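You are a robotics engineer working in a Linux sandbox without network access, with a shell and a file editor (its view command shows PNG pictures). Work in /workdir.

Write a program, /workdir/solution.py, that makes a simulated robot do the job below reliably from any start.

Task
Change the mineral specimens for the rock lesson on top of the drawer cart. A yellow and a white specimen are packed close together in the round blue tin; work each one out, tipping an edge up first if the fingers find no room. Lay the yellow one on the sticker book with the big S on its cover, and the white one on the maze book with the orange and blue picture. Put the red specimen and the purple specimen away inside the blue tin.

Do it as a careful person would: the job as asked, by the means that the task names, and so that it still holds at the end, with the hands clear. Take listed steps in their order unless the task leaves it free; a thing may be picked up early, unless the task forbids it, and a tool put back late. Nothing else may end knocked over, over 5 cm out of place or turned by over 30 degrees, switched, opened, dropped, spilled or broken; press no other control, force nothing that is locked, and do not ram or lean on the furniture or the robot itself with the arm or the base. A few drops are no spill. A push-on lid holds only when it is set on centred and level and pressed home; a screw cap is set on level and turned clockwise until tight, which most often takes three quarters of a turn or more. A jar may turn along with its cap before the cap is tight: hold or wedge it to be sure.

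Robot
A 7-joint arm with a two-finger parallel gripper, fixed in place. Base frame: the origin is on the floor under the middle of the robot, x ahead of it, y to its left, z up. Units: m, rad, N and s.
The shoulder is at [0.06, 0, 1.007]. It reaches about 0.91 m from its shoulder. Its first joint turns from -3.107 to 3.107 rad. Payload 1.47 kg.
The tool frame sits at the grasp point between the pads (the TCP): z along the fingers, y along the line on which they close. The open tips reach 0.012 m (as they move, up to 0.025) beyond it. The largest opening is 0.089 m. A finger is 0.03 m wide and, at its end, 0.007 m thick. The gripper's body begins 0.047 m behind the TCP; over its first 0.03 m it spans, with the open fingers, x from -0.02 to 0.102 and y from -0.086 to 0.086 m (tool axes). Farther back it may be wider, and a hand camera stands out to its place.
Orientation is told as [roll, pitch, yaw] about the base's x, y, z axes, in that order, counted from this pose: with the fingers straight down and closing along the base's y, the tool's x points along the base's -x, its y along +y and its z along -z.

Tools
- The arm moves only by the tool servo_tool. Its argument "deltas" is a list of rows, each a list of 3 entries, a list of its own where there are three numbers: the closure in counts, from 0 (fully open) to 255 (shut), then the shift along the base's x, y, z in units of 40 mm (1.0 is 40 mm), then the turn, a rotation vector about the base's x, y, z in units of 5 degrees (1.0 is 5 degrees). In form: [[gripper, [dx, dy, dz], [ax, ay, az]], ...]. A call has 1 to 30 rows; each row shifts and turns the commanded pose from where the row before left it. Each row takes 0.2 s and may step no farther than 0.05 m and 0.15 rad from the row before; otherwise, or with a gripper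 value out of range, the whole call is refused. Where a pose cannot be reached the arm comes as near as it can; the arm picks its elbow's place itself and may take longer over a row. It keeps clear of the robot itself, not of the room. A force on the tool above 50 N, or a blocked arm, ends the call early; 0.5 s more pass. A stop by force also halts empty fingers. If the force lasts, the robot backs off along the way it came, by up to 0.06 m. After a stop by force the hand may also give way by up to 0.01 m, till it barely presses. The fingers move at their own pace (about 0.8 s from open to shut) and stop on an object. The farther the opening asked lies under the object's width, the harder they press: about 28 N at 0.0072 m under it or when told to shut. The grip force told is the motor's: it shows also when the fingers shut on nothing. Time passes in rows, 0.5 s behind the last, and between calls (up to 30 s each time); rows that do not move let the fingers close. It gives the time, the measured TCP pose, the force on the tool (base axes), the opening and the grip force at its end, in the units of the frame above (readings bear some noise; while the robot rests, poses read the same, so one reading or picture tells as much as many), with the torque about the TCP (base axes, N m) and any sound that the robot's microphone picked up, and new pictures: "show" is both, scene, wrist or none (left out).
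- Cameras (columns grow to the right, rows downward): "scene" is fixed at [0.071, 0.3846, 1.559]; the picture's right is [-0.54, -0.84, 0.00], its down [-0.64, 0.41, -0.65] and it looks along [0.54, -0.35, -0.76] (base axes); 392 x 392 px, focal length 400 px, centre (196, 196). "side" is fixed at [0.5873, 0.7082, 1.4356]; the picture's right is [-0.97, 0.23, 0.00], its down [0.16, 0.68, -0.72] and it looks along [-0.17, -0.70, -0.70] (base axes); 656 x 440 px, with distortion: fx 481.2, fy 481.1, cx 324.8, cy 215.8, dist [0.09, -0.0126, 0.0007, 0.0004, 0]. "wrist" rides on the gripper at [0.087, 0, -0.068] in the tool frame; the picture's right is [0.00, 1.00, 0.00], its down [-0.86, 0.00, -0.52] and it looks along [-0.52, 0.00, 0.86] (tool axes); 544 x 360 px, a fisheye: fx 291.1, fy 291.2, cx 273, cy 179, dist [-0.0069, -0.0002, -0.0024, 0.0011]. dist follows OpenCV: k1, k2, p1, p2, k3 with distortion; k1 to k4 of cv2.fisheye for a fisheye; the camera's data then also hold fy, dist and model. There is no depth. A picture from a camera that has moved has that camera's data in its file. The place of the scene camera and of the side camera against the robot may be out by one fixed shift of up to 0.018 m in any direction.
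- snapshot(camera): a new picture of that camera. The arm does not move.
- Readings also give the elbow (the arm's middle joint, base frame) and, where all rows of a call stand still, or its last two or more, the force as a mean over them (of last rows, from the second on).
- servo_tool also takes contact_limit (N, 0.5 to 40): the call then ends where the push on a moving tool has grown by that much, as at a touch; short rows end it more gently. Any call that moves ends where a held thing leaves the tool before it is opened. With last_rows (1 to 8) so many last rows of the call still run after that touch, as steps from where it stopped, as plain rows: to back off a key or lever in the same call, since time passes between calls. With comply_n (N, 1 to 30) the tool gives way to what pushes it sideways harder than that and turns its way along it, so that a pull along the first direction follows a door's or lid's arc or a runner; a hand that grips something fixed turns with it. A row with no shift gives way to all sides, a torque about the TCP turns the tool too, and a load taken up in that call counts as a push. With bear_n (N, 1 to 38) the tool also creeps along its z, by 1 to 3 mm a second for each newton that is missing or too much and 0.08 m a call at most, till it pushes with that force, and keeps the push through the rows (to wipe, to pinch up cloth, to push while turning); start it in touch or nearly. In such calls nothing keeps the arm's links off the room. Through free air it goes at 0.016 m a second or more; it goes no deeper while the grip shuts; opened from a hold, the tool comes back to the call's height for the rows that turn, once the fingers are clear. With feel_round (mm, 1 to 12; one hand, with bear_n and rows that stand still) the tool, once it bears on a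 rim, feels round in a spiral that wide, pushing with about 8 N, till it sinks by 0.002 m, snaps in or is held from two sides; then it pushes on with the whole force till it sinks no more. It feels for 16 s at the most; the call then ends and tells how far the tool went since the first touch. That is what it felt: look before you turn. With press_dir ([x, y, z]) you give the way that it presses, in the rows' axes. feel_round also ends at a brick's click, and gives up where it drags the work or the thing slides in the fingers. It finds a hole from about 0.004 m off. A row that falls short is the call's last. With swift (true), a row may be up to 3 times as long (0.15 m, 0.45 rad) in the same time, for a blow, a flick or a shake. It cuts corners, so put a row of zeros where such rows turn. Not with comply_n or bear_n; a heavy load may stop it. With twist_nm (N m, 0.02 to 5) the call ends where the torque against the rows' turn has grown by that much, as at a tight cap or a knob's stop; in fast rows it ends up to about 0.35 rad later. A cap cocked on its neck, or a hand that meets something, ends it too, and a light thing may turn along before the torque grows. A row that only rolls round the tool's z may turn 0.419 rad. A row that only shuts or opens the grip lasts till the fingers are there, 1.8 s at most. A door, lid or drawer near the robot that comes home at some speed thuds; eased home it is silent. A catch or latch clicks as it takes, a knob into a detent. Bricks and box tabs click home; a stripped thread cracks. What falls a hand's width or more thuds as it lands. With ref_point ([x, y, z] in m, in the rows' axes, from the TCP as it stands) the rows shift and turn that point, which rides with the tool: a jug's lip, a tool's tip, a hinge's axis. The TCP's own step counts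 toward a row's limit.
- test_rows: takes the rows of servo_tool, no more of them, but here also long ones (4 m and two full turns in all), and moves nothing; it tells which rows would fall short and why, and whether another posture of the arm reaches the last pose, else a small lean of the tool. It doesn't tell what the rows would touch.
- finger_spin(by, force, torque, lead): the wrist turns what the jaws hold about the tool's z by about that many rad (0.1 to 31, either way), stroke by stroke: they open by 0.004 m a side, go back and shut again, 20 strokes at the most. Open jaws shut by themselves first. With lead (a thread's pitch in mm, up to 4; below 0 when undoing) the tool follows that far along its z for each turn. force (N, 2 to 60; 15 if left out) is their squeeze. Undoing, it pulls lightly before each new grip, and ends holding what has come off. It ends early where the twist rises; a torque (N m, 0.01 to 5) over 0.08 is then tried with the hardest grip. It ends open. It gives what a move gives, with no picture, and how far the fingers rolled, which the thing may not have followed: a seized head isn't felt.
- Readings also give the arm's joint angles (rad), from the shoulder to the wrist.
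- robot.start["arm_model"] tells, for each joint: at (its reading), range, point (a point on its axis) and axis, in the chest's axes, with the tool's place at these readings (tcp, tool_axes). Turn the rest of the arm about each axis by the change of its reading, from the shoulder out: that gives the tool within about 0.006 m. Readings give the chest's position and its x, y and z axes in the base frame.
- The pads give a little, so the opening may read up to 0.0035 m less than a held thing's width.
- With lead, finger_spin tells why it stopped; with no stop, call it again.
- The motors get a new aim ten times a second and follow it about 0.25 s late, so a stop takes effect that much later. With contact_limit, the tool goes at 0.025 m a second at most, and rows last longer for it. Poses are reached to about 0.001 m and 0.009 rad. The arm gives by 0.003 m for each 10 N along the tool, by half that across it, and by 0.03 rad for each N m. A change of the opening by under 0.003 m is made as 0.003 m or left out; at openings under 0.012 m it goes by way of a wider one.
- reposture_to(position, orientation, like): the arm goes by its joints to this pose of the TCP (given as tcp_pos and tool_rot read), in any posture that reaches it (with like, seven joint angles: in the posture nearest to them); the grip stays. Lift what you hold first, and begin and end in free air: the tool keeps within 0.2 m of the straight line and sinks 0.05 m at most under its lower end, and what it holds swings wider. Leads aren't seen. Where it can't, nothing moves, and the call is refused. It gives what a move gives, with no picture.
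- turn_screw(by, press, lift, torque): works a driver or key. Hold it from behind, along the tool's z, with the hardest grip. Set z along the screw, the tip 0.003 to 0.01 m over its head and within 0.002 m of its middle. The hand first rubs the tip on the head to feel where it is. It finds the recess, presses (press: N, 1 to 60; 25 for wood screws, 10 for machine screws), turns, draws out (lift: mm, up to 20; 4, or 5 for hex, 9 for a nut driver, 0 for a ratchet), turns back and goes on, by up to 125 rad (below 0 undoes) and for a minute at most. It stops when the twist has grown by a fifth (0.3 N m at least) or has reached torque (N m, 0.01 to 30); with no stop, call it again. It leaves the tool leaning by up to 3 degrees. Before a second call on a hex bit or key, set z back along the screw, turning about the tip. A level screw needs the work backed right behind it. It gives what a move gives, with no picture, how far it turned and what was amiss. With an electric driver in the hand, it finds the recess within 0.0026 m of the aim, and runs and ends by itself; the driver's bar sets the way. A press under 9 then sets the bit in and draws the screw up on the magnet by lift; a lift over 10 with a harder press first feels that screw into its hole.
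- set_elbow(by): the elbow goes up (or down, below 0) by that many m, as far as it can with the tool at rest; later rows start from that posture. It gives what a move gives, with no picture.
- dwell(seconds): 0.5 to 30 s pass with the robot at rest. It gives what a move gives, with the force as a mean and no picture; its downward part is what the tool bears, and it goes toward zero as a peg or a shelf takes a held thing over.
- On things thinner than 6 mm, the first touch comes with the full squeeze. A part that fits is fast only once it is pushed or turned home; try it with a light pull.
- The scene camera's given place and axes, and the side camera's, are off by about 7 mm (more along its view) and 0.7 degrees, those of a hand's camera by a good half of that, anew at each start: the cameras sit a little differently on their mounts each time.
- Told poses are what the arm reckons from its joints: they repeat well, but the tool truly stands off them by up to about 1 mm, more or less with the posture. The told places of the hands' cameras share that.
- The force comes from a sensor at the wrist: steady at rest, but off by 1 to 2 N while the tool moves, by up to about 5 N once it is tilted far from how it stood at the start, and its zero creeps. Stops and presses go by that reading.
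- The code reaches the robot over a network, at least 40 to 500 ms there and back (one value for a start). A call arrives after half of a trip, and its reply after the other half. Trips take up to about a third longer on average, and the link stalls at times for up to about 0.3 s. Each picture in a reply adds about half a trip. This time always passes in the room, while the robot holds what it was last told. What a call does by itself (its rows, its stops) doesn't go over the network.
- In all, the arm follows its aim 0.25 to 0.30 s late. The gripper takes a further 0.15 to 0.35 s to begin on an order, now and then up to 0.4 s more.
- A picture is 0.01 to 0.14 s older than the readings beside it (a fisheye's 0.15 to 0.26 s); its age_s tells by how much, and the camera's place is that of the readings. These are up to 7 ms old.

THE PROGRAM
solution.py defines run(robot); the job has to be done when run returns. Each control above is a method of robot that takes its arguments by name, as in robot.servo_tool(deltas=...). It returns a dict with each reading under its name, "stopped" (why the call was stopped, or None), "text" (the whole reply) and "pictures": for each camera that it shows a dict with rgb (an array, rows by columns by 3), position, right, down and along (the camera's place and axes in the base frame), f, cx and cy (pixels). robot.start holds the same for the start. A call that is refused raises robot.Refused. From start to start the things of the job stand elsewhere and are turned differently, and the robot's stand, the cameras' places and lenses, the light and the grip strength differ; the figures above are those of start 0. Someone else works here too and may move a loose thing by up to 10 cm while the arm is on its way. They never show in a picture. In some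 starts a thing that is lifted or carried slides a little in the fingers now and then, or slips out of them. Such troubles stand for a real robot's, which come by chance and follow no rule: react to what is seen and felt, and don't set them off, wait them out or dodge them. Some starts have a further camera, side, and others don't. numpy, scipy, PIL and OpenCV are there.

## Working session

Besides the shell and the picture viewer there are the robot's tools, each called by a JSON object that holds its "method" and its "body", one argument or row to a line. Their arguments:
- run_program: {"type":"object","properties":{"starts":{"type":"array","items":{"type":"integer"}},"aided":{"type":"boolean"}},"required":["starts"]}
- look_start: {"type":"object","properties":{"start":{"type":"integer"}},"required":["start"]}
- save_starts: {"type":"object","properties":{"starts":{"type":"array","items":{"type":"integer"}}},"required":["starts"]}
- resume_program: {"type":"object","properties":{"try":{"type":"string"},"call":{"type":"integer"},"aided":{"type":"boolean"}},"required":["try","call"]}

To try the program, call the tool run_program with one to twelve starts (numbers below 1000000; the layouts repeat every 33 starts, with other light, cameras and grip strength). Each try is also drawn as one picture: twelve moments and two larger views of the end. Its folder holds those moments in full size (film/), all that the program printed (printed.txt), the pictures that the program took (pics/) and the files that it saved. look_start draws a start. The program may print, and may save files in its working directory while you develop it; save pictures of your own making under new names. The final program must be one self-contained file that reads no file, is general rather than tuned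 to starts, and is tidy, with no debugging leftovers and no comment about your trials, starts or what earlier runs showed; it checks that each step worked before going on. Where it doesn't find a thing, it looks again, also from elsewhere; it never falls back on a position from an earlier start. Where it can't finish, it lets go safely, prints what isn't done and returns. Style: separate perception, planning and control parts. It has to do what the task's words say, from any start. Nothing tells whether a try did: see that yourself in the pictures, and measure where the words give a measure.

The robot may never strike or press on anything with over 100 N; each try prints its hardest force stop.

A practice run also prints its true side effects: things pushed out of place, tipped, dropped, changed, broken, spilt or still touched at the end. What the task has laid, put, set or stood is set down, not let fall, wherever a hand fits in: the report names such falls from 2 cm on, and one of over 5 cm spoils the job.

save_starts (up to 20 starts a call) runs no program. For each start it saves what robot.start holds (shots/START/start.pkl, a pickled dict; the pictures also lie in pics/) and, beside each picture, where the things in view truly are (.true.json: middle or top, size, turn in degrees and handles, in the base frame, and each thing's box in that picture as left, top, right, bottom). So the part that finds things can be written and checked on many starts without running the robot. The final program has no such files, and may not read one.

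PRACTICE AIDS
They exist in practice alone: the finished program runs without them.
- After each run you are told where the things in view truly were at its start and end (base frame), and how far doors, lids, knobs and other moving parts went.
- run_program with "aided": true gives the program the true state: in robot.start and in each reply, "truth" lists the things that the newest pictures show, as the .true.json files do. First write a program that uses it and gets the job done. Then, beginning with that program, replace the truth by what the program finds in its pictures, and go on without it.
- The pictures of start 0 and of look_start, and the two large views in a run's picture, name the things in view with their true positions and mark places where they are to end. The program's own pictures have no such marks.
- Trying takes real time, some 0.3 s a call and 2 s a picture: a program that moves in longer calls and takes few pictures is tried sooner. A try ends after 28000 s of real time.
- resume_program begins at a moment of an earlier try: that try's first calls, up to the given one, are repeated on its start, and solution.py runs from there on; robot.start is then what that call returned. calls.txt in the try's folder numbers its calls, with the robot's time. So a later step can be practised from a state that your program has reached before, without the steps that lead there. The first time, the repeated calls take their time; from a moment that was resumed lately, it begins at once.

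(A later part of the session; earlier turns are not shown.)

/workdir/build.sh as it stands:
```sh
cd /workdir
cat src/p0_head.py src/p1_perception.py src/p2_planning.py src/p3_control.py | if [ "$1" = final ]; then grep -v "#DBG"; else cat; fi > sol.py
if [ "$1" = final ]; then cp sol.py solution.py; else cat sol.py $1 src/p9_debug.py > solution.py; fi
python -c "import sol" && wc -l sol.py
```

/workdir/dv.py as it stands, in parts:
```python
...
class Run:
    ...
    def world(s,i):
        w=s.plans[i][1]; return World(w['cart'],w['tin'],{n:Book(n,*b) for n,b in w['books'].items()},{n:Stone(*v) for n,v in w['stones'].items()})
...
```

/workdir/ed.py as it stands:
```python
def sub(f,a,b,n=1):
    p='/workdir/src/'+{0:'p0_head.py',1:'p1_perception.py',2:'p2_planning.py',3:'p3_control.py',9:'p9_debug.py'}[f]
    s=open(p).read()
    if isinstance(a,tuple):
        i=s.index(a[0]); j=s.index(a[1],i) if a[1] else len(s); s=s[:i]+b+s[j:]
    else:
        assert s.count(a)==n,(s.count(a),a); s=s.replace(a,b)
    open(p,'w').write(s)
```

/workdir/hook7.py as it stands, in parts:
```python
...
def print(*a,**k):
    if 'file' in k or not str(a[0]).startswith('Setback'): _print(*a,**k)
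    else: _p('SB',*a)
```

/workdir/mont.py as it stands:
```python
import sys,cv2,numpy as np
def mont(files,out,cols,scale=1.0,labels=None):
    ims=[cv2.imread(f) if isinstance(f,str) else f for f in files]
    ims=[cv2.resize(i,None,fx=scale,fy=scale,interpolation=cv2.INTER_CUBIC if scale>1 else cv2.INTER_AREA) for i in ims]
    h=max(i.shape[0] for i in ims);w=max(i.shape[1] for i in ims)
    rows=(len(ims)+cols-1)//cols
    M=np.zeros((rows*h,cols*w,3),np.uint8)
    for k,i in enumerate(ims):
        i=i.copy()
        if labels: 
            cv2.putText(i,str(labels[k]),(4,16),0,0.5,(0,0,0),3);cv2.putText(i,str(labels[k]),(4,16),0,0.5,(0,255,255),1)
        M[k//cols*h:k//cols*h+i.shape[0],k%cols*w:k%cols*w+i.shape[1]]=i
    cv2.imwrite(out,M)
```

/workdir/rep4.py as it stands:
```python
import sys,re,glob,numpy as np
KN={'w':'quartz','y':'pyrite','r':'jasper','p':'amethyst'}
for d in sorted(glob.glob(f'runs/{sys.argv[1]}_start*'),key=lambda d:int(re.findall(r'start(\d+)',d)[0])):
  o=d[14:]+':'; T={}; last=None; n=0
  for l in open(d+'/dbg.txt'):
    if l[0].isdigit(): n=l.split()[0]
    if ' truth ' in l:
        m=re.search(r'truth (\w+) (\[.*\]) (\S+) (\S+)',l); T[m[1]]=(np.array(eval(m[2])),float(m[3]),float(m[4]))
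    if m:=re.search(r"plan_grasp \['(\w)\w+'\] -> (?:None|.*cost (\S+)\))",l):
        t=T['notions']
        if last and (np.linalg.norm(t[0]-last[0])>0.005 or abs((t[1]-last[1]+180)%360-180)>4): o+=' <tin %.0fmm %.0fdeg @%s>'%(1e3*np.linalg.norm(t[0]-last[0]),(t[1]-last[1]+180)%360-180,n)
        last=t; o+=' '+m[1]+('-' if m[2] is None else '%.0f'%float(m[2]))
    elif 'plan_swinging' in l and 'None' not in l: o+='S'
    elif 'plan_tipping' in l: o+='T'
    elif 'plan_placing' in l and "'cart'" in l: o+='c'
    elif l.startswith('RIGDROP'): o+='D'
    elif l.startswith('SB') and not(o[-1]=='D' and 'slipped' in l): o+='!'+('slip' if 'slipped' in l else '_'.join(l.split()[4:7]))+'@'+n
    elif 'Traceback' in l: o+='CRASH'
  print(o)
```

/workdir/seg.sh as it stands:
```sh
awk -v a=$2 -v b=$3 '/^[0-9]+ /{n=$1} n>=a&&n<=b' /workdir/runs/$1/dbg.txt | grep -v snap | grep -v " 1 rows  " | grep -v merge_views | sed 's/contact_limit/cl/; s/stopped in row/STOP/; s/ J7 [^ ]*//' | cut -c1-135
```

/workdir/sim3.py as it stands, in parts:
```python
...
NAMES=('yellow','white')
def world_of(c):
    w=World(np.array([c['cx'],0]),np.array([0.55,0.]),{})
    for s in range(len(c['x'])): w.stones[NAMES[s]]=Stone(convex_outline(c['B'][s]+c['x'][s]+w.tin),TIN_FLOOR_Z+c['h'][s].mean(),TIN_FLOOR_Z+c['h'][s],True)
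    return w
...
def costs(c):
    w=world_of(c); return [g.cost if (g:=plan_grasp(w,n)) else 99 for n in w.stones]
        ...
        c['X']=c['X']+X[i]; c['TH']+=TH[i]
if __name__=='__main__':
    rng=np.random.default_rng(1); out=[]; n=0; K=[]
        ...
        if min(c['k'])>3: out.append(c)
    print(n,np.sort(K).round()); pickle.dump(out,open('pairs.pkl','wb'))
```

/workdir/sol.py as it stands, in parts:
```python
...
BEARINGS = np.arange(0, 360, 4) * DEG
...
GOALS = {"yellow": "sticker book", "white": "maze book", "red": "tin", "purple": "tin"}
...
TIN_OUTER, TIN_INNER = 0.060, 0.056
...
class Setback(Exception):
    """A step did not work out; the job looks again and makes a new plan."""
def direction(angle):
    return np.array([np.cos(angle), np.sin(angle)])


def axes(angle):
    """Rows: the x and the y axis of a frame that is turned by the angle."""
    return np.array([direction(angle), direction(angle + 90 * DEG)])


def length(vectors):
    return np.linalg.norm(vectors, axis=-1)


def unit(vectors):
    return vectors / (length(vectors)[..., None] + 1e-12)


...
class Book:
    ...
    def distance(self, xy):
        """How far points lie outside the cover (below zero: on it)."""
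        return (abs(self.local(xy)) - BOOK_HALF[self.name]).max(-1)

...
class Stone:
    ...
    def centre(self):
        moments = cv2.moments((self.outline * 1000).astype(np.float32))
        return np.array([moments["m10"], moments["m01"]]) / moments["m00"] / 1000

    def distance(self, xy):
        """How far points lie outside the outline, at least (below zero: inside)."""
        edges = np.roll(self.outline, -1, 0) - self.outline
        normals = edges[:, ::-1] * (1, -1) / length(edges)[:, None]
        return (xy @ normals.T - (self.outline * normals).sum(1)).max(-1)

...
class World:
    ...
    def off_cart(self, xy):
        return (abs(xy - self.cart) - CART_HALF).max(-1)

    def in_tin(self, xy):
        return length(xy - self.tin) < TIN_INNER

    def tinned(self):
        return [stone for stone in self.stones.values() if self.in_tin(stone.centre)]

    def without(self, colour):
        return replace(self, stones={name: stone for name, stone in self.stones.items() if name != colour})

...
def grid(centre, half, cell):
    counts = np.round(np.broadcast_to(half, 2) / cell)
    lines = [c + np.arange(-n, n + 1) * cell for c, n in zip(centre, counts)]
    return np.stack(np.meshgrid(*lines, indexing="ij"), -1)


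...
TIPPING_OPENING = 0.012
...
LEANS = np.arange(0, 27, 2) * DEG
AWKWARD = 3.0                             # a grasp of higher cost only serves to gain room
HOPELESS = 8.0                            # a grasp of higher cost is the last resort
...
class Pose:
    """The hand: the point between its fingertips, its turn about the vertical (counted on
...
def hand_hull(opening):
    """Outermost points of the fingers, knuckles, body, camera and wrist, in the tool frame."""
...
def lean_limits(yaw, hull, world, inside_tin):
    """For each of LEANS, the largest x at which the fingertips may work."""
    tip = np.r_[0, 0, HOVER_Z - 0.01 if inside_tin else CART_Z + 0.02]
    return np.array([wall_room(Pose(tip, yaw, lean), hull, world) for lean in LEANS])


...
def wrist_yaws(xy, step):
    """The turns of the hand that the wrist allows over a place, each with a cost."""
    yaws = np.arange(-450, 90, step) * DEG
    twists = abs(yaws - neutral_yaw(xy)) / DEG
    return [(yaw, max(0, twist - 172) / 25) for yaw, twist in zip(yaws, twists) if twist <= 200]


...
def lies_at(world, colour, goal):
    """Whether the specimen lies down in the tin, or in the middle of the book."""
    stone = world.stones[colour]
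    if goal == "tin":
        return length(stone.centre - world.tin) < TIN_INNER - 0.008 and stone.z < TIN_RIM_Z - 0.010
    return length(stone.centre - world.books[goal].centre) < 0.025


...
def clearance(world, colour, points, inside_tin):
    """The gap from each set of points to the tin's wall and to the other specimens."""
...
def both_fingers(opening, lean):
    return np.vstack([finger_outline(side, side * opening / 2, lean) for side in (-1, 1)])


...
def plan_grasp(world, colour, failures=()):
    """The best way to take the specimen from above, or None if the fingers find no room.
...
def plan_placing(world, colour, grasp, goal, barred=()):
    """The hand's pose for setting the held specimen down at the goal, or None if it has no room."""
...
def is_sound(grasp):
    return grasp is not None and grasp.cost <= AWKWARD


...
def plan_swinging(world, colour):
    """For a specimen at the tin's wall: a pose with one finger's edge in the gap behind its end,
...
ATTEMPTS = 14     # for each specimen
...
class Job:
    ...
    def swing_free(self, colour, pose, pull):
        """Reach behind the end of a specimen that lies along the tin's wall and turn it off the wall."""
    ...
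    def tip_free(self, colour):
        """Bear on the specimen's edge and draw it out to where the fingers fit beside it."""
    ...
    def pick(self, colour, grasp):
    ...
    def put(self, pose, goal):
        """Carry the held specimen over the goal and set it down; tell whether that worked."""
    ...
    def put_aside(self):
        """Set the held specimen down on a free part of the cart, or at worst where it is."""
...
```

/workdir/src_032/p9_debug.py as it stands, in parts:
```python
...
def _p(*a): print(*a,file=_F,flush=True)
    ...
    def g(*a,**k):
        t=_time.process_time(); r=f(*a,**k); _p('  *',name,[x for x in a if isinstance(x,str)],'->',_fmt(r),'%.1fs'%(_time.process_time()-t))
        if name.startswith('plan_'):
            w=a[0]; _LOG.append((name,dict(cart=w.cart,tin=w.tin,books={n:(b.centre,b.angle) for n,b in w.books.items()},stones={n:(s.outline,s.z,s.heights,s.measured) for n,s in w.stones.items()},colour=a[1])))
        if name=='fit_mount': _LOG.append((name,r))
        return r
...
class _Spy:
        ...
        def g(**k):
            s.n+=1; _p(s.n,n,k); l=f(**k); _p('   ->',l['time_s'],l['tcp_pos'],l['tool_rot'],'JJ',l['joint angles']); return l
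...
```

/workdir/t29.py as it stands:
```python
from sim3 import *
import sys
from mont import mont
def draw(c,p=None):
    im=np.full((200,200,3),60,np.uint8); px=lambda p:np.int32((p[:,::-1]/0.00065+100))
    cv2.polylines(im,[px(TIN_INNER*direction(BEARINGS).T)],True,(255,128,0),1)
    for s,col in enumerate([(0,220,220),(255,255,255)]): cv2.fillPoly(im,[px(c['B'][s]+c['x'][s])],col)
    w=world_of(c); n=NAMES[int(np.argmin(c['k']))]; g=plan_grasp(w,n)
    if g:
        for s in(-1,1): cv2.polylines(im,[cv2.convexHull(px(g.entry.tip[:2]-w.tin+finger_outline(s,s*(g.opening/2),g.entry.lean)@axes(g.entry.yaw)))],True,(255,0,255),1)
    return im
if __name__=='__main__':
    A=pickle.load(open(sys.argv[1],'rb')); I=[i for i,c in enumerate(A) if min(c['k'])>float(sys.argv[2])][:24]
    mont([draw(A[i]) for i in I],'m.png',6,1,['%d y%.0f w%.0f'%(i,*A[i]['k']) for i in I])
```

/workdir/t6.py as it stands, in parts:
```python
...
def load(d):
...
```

```bash
cd /workdir && cat > e10.py <<'E'
from ed import sub
sub(2,('def is_sound(grasp):','def plan_carry'),'''def is_sound(grasp):
    return grasp is not None and grasp.cost <= AWKWARD


def difficulty(world, colour, grasp):
    """The cost of the grasp or, if that is less, of tipping the specimen into the open first."""
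    return min(grasp.cost if grasp else np.inf, HOPELESS + 4 - tipping_pull(world, colour)[1] / 0.005)


def in_the_way(world, colour, grasp, failures):
    """Another specimen that hems this one in and is easier to move, or takes up its place; or None."""
    goal, border = GOALS[colour], world.stones[colour].border()
    others = [name for name in world.stones if name != colour]
    if is_sound(grasp):
        if plan_placing(world, colour, grasp, goal):
            return None
        return next((name for name in others if plan_placing(world.without(name), colour, grasp, goal)), None)
    bar = max(AWKWARD, difficulty(world, colour, grasp) - 1)
    for name in others:
        other = world.stones[name]
        beside = other.measured and other.distance(border).min() < 0.02
        if beside and not lies_at(world, name, GOALS[name]):
            if difficulty(world, name, plan_grasp(world, name, failures[name])) <= bar:
                return name
    return None


''')
sub(2,'''    """For a specimen at the tin's wall: a pose with one finger's edge in the gap behind its end,
    and the pull that swings this end into the open. None if there is no such gap."""
    stone = world.stones[colour]
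    if not world.in_tin(stone.centre) or length(stone.outline - world.tin).max() < TIN_INNER - 0.012:
        return None
''','''    """For a specimen alone at the tin's wall: a pose with one finger's edge in the gap behind its
    end, and the pull that swings this end into the open. None if there is no such gap."""
    stone = world.stones[colour]
    alone = world.in_tin(stone.centre) and not world.without(colour).tinned()
    if not alone or length(stone.outline - world.tin).max() < TIN_INNER - 0.012:
        return None
''')
sub(2,('def plan_tipping',None),'''def tipping_pull(world, colour):
    """The pull on its top that draws the specimen best into the open, and the room that it gains.
    It goes half as far as the fingers if it rolls, and just as far if it slides."""
    stone = world.stones[colour]

    def room(points):
        free = clearance(world, colour, points, world.in_tin(stone.centre))
        return np.minimum(free, -world.off_cart(points).max(-1))

    pulls = np.vstack([reach * direction(BEARINGS[::3]).T for reach in (0.018, 0.026, 0.034)])
    shifts = np.multiply.outer((0.5, 1), pulls)[:, :, None]
    squeeze = np.maximum(0, -room(stone.border() + shifts).min(0))
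    gains = room(stone.centre + shifts).mean(0) - room(stone.centre[None, None]) - 5 * squeeze
    return pulls[gains.argmax()], gains.max()


def plan_tipping(world, colour):
    """Where the fingertips bear on a hemmed-in specimen, and their pull. None if they do not get there."""
    stone = world.stones[colour]
    inside_tin = world.in_tin(stone.centre)
    pull, _ = tipping_pull(world, colour)
    spots = grid(stone.centre, 0.008, 0.002).reshape(-1, 2)
    off_edge = length(spots - stone.centre + 0.006 * unit(pull))
    hull, options = hand_hull(TIPPING_OPENING), []
    for yaw, strain in wrist_yaws(stone.centre, 15):
        askew = abs(np.sin(yaw - np.arctan2(pull[1], pull[0])))
        for lean, limit in zip(LEANS, lean_limits(yaw, hull, world, inside_tin)):
            fingers = spots[:, None] + both_fingers(TIPPING_OPENING, lean / 2) @ axes(yaw)
            free = clearance(replace(world, stones={}), colour, np.hstack([fingers, fingers + pull]), inside_tin)
            for k in np.flatnonzero((free > 0.002) & (spots[:, 0] < limit)):
                options.append((strain + abs(yaw) / 5 + 3 * lean + askew + off_edge[k] / 0.004,
                                Pose(np.r_[spots[k], stone.z - 0.004], yaw, lean), pull))
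    return min(options, key=lambda option: option[0])[1:] if options else None
''')
sub(2,"HOPELESS = 8.0                            # a grasp of higher cost is the last resort","HOPELESS = 8.0                            # a grasp of higher cost comes only after tipping")
sub(3,'''ATTEMPTS = 14     # for each specimen
SWINGS = 5        # for each specimen
TIPPINGS = 3      # in all, since each may drag the light tin along a little
''','''ATTEMPTS, SWINGS, TIPPINGS = 16, 5, 4  # for each specimen
''')
sub(3,"SQUEEZE = 0.004   # the jaws","SQUEEZE = 0.004                        # the jaws")
sub(3,"self.tippings = 0","self.tippings = dict.fromkeys(GOALS, 0)")
sub(3,'''    def tip_free(self, colour):''','''    def tip_free(self, colour, pose, pull):''')
sub(3,'''        self.tippings += 1
        pose, pull = plan_tipping(self.world, colour)
''','''        self.tippings[colour] += 1
''')
sub(3,'''        stuck = grasp is None or grasp.cost > HOPELESS or len(self.failures[colour]) >= 3
        if stuck and self.tippings < TIPPINGS:
            self.tip_free(colour)
            return
''','''        tipped = self.tippings[colour]
        stuck = grasp is None or grasp.cost > HOPELESS + 2 * tipped or len(self.failures[colour]) >= 3
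        if stuck and tipped < TIPPINGS and (tipping := plan_tipping(world, colour)):
            self.tip_free(colour, *tipping)
            return
''')
sub(3,"in_the_way(world, colour, grasp):","in_the_way(world, colour, grasp, self.failures):")
E
python e10.py && sh build.sh && cat > t33.py <<'E'
from sim3 import *
from multiprocessing import Pool
def one(c):
    rng=np.random.default_rng(0); log=''; F={n:[] for n in NAMES}; T=dict.fromkeys(NAMES,0)
    for it in range(7):
        w=world_of(c); n='yellow'; g=plan_grasp(w,n)
        if not is_sound(g) and (o:=in_the_way(w,n,g,F)): n=o; g=plan_grasp(w,n)
        if g and g.cost<=HOPELESS+2*T[n]: return log+' %s%.0f'%(n[0],g.cost)
        p=T[n]<4 and plan_tipping(w,n)
        if not p: return log+' STUCK'
        T[n]+=1; s=NAMES.index(n); c['x'][s]+=p[1]*rng.uniform(.5,1); log+=n[0].upper()
    return log+' OUT'
if __name__=='__main__':
    with Pool(2) as p: print(' |'.join(p.map(one,pickle.load(open('pairs.pkl','rb')))))
E
export OMP_NUM_THREADS=1 OPENBLAS_NUM_THREADS=1; time python t33.py; for r in 80 73 75; do grep -n "plan_grasp\|^SB\|RIGDROP" runs/032_start$r/dbg.txt >/dev/null; done; sh seg.sh 032_start80 28 52 | cut -c1-120; sed -n 1,3p runs/032_start80/calls.txt
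```

```text
1322 sol.py
  * plan_grasp ['yellow'] -> Grasp(Pose([0.5868 0.1216 0.796 ] yaw -10 lean 0) in 6 open 0.0475 w 0.0315 cost 0.32) 0.4s
  * plan_placing ['yellow', 'sticker book'] -> Pose([0.4692 0.2674 0.798 ] yaw -10 lean 0) 0.1s
  * in_the_way ['yellow'] -> None 0.1s
29 t 44.1 2 rows  [0.61, 0.0452, 0.8809] [  0  26 -90] g 119 0.0475 0.0 [0.4, -0.3, 0.0]                                
30 t 47.4 12 rows  [0.5926, 0.1213, 0.8842] [  0   0 -10] g 119 0.0475 0.2 [0.4, -0.6, 0.4]                             
31 t 52.6 22 rows {'cl': 3.5} [0.5925, 0.12, 0.8199] [  0   0 -10] g 119 0.0475 0.1 [0.1, -0.1, 0.2]                    
  * still_there ['yellow'] -> True 0.0s
34 t 55.9 4 rows {'cl': 3.5} [0.5869, 0.1218, 0.8204] [  0   0 -10] g 153 0.0356 0.1 [0.5, -0.1, -0.2]                  
35 t 57.4 2 rows  [0.5868, 0.122, 0.8204] [  0   0 -10] g 176 0.0314 18.0 [0.4, -0.1, -0.1]                             
      truth notions [0.612, 0.12, 0.81] -180.0 0
36 t 59.0 4 rows  [0.5861, 0.1216, 0.8296] [  0   0 -10] g 176 0.0314 17.6 [0.3, 0.1, -1.3]                             
      truth pyrite [0.584, 0.121, 0.814] 180.0 0
  * plan_placing ['yellow', 'sticker book'] -> Pose([0.4692 0.2674 0.798 ] yaw -10 lean 0) 0.1s
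RIGDROP yellow 5
37 t 61.8 9 rows  [0.5442, 0.1738, 0.8686] [  0   0 -10] g 176 0.0356 0.0 [-0.3, 0.2, -0.4]                             
      truth pyrite [0.631, 0.157, 0.805] -10.0 0
      truth quartz [0.636, 0.124, 0.808] 178.0 0
      truth notions [0.613, 0.125, 0.81] 176.0 0
38 t 63.4 2 rows  [0.5442, 0.1738, 0.8684] [  0   0 -10] g 176 0.0277 0.2 [-0.4, 0.2, -0.3]                             
SB Setback: the yellow specimen slipped out of the fingers.
39 t 64.7 2 rows  [0.5446, 0.1736, 0.884] [  0   0 -10] g 176 0.0277 0.0 [0.2, -0.1, -0.3]                              
40 t 67.3 9 rows  [0.4942, 0.114, 1.1798] [0 0 0] g 0 0.0884 0.2 [0.4, -0.1, -0.4]                                      
43 t 73.2 13 rows  [0.5775, 0.062, 0.8901] [  0  17 -90] g 0 0.0884 0.0 [0.8, 0.0, 0.1]                                 
46 t 76.1 2 rows  [0.6277, 0.0776, 0.9002] [  0   8 -90] g 0 0.0884 0.1 [0.5, -0.1, -0.1]                               
49 t 79.3 3 rows  [0.6276, 0.0492, 0.8812] [  0  26 -90] g 0 0.0884 0.1 [0.4, 0.1, -0.1]                                
  * plan_grasp ['yellow'] -> None 0.3s
  * plan_grasp ['white'] -> Grasp(Pose([0.6186 0.1118 0.796 ] yaw -150 lean 0) in 5 open 0.0528 w 0.0428 cost 22.75) 0.3
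  * in_the_way ['yellow'] -> None 0.3s
  * plan_swinging ['yellow'] -> None 1.7s
  * plan_tipping ['yellow'] -> Pose([0.6302 0.1584 0.8029] yaw -120 lean 0) [-0.018  0.   ] 0.0s
52 t 85.9 2 rows  [0.6276, 0.0492, 0.8813] [  0  26 -90] g 221 0.0116 0.0 [0.4, 0.4, 0.0]                               
1 0.2 s snapshot
2 2.3 s servo_tool
3 3.4 s servo_toolmultiprocessing.pool.RemoteTraceback: 
"""
Traceback (most recent call last):
  File "/workdir/t33.py", line 7, in one
    if not is_sound(g) and (o:=in_the_way(w,n,g,F)): n=o; g=plan_grasp(w,n)
                               ~~~~~~~~~~^^^^^^^^^
  File "/workdir/sol.py", line 793, in in_the_way
    if beside and not lies_at(world, name, GOALS[name]):
                      ~~~~~~~^^^^^^^^^^^^^^^^^^^^^^^^^^
  File "/workdir/sol.py", line 615, in lies_at
    return length(stone.centre - world.books[goal].centre) < 0.025
                                 ~~~~~~~~~~~^^^^^^
KeyError: 'maze book'
"""

The above exception was the direct cause of the following exception:

Traceback (most recent call last):
  File "/workdir/t33.py", line 14, in <module>
    with Pool(2) as p: print(' |'.join(p.map(one,pickle.load(open('pairs.pkl','rb')))))
                                       ~~~~~^^^^^^^^^^^^^^^^^^^^^^^^^^^^^^^^^^^^^^^^^
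KeyError: 'maze book'

real	0m1.336s
user	0m2.184s
sys	0m0.044s
```

```bash
cd /workdir && sed -i "s/w=World(np.array(\[c\['cx'\],0\]),np.array(\[0.55,0.\]),{})/w=World(np.array([c['cx'],0]),np.array([0.55,0.]),{n:Book(n,np.array([0.4,0.3]),0) for n in BOOK_Z})/" sim3.py && export OMP_NUM_THREADS=1 OPENBLAS_NUM_THREADS=1; time python t33.py; for r in 71 73 75 76 81; do echo $r $(grep -B1 "^SB Setback: the .* slipped" runs/032_start$r/dbg.txt | grep -o "^[0-9]* t" | tr -d ' t' | tr '\n' ' '); done
```

```text
 y7 |Y y3 | w3 |Y w6 |Y w3 |Y y6 | y6 |YYYY STUCK | w4 | y5 | y5 |W w9 | y8 | y4 | w3 |W w6 | w5 |W y4 |YYW w9 |WY w8 | y5 | w5 |W w4 |Y y8 | w4 | y6 | w3 |Y y6 |Y w6 | w4 |YWY y8 |Y y5 | w4 |Y y2 |Y w6 |Y y7 | w3 | w4 | w5 |YW w8 |YWYYY STUCK |Y y5 | y4 |Y y5 | w8 | w4 |W w0 | w7 | y7 |Y y6 | w8 |Y y8 | w6 | y5 |Y y5 |Y y7 |W y4 |Y y9 | w3 | y3
71 40 72 185 412 452
73 39 70 131 317 442 773 804 837
75 41 66 135 323 364 649 937
76 38 72 208 350 416 447 522 555
81 38 70 222 317 385 425
real	0m28.168s
user	0m54.897s
sys	0m0.181s
```

```bash
cd /workdir && cat > t34.py <<'E'
from t29 import *
A=pickle.load(open('pairs.pkl','rb')); ims=[]; lab=[]
for i in map(int,sys.argv[1:]):
    c=A[i]; rng=np.random.default_rng(0); F={n:[] for n in NAMES}
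    for it in range(6):
        w=world_of(c); n='yellow'; g=plan_grasp(w,n); c['k']=costs(c); ims.append(draw(c)); lab.append('y%.0f w%.0f g%.0f %.0f'%(*c['k'],*(tipping_pull(w,m)[1]*1e3 for m in NAMES)))
        if not is_sound(g) and (o:=in_the_way(w,n,g,F)): n=o
        p=plan_tipping(w,n); c['x'][NAMES.index(n)]+=p[1]*rng.uniform(.5,1)
mont(ims,'m.png',6,1,lab)
E
python t34.py 7 40
```

```text
(no output)
```

View /workdir/m.png

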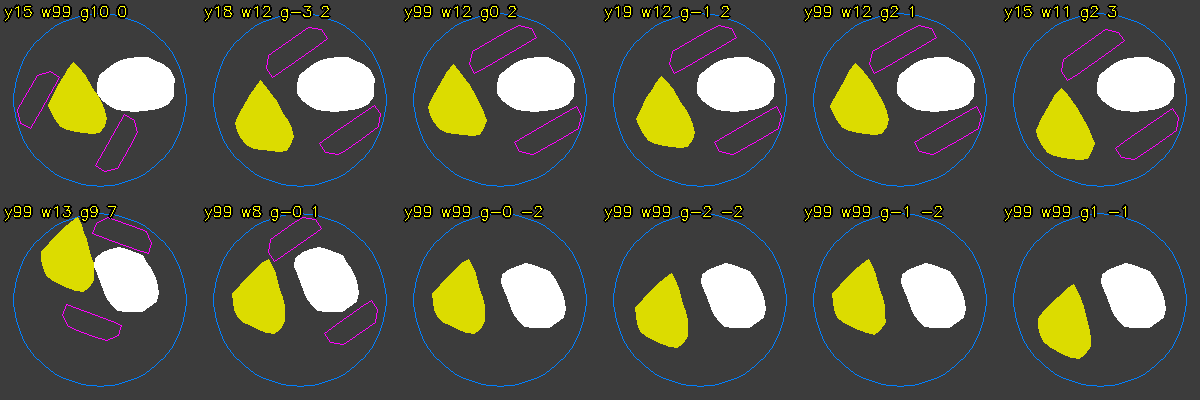

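```bash
cd /workdir && cat > e11.py <<'E'
from ed import sub
sub(2,"HOPELESS = 8.0                            # a grasp of higher cost comes only after tipping\n","HOPELESS = 10.0                           # a grasp of higher cost comes only after tipping\n")
sub(2,'''def hand_hull(opening):''','''@dataclass
class History:
    """What has been tried on a specimen."""
    attempts: int = 0
    swings: int = 0
    tippings: int = 0
    failures: list = field(default_factory=list)  # turns of the hand that did not hold, with costs


def hand_hull(opening):''')
sub(2,'''def plan_grasp(world, colour, failures=()):
    """The best way to take the specimen from above, or None if the fingers find no room.
    `failures` lists turns of the hand that did not hold it, each with a cost."""
''','''def plan_grasp(world, colour, failures=()):
    """The best way to take the specimen from above, or None if the fingers find no room."""
''')
sub(2,('def difficulty(','def plan_carry'),'''def difficulty(world, colour, grasp, history):
    """The cost of the grasp or, if that is less, of tipping the specimen into the open first."""
    _, gain = tipping_pull(world, colour)
    return min(grasp.cost if grasp else np.inf, HOPELESS + 2 * history.tippings - min(3, gain / 0.005))


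def in_the_way(world, colour, grasp, histories):
    """Another specimen that takes up this one's place, or hems it in and is easier to move; or None."""
    goal, border = GOALS[colour], world.stones[colour].border()
    others = [name for name in world.stones if name != colour]

    def easier(name):
        stone, history = world.stones[name], histories[name]
        if not stone.measured or stone.distance(border).min() > 0.02 or lies_at(world, name, GOALS[name]):
            return False
        cost = difficulty(world, name, plan_grasp(world, name, history.failures), history)
        return cost <= max(AWKWARD, difficulty(world, colour, grasp, histories[colour]) - 1)

    if not is_sound(grasp):
        return next(filter(easier, others), None)
    if plan_placing(world, colour, grasp, goal):
        return None
    return next((name for name in others if plan_placing(world.without(name), colour, grasp, goal)), None)


''')
sub(2,'''            free = clearance(replace(world, stones={}), colour, np.hstack([fingers, fingers + pull]), inside_tin)
''','''            swept = np.hstack([fingers, fingers + pull])
            free = clearance(replace(world, stones={}), colour, swept, inside_tin)
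''')
sub(3,('''        self.attempts = dict''','''
    # Looking'''),'''        self.histories = {colour: History() for colour in GOALS}
''')
sub(3,'''    def swing_free(self, colour, pose, pull):''','''    def swing_free(self, pose, pull):''')
sub(3,'''        self.swings[colour] += 1
        self.failures[colour].clear()
''','')
sub(3,'''    def tip_free(self, colour, pose, pull):''','''    def tip_free(self, pose, pull):''')
sub(3,'''        self.tippings[colour] += 1
        self.failures[colour].clear()
''','')
sub(3,'''        arm, entry = self.arm, grasp.entry
''','''        arm, entry, failures = self.arm, grasp.entry, self.histories[colour].failures
''')
sub(3,"self.failures[colour].append((entry.yaw, cost))","failures.append((entry.yaw, cost))")
sub(3,'''        self.failures[colour].clear()
        self.held''','''        failures.clear()
        self.held''')
sub(3,('    def transfer(','    def stand_clear'),'''    def work_free(self, colour, grasp):
        """Swing or tip the specimen into the open if that promises more than its grasp; tell if so."""
        world, history = self.world, self.histories[colour]
        stuck = not grasp or grasp.cost > difficulty(world, colour, grasp, history) or len(history.failures) > 2
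        if history.swings < SWINGS and (swing := plan_swinging(world, colour)):
            history.swings += 1
            self.swing_free(*swing)
        elif stuck and history.tippings < TIPPINGS and (tipping := plan_tipping(world, colour)):
            history.tippings += 1
            self.tip_free(*tipping)
        else:
            return False
        history.failures.clear()
        return True

    def transfer(self, colour, grasp, goal):
        """Bring a specimen to a goal, or at least to where it can be taken better."""
        world = self.world
        stone = world.stones[colour]
        stone.measured = False
        if not is_sound(grasp) and self.work_free(colour, grasp):
            return
        if grasp is None:
            raise Setback(f"the fingers find no room beside the {colour} specimen")
        last_attempt = self.histories[colour].attempts == ATTEMPTS - 1
        direct = is_sound(grasp) or world.in_tin(stone.centre) or last_attempt
        self.pick(colour, grasp)
        pose = direct and plan_placing(world, *self.held, goal)
        if not (pose and self.put(pose, goal)):
            self.put_aside()

''')
sub(3,"self.attempts[colour] < ATTEMPTS","self.histories[colour].attempts < ATTEMPTS")
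sub(3,"plan_grasp(world, colour, self.failures[colour])","plan_grasp(world, colour, self.histories[colour].failures)",2)
sub(3,"in_the_way(world, colour, grasp, self.failures)","in_the_way(world, colour, grasp, self.histories)")
sub(3,"self.attempts[colour] += 1","self.histories[colour].attempts += 1")
E
python e11.py && sh build.sh && cat > t33.py <<'E'
from sim3 import *
from multiprocessing import Pool
def one(c):
    rng=np.random.default_rng(0); log=''; H={n:History() for n in NAMES}
    for it in range(9):
        w=world_of(c); n='yellow'; g=plan_grasp(w,n)
        if not is_sound(g) and (o:=in_the_way(w,n,g,H)): n=o; g=plan_grasp(w,n)
        if g and (g.cost<=difficulty(w,n,g,H[n]) or H[n].tippings==4): return log+' %s%.0f'%(n[0],g.cost)
        p=H[n].tippings<4 and plan_tipping(w,n)
        if not p: return log+' STUCK'
        H[n].tippings+=1; s=NAMES.index(n); c['x'][s]+=p[1]*rng.uniform(.5,1); log+=n[0].upper()
    return log+' OUT'
if __name__=='__main__':
    with Pool(2) as p: print(' |'.join(p.map(one,pickle.load(open('pairs.pkl','rb')))))
E
export OMP_NUM_THREADS=1 OPENBLAS_NUM_THREADS=1; python t33.py; awk 'length>110' sol.py; grep -n "self\.\(failures\|attempts\|swings\|tippings\)" sol.py
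```

```text
1336 sol.py
 y7 | y8 | w3 |Y w6 |Y w3 |Y y6 | y6 |YW w6 | w4 | y5 | y5 |WYYW w11 | y8 | y4 | w3 |W w6 | w5 |Y w4 |YWYWY w12 |WY w8 | y5 | w5 |W w4 |Y y8 | w4 | y6 | w3 |Y y6 |Y w6 | w4 |Y w8 |Y y5 | w4 |Y y2 |Y w6 |Y y7 | w3 | w4 | w5 |Y w8 |Y w8 |Y y5 | y4 |Y y5 | w8 | w4 |W w0 | w7 | y7 |Y y6 | w8 |Y y8 | w6 | y5 | y8 |Y y7 |Y y10 |YW w2 | w3 | y3
        stuck = not grasp or grasp.cost > difficulty(world, colour, grasp, history) or len(history.failures) > 2
```

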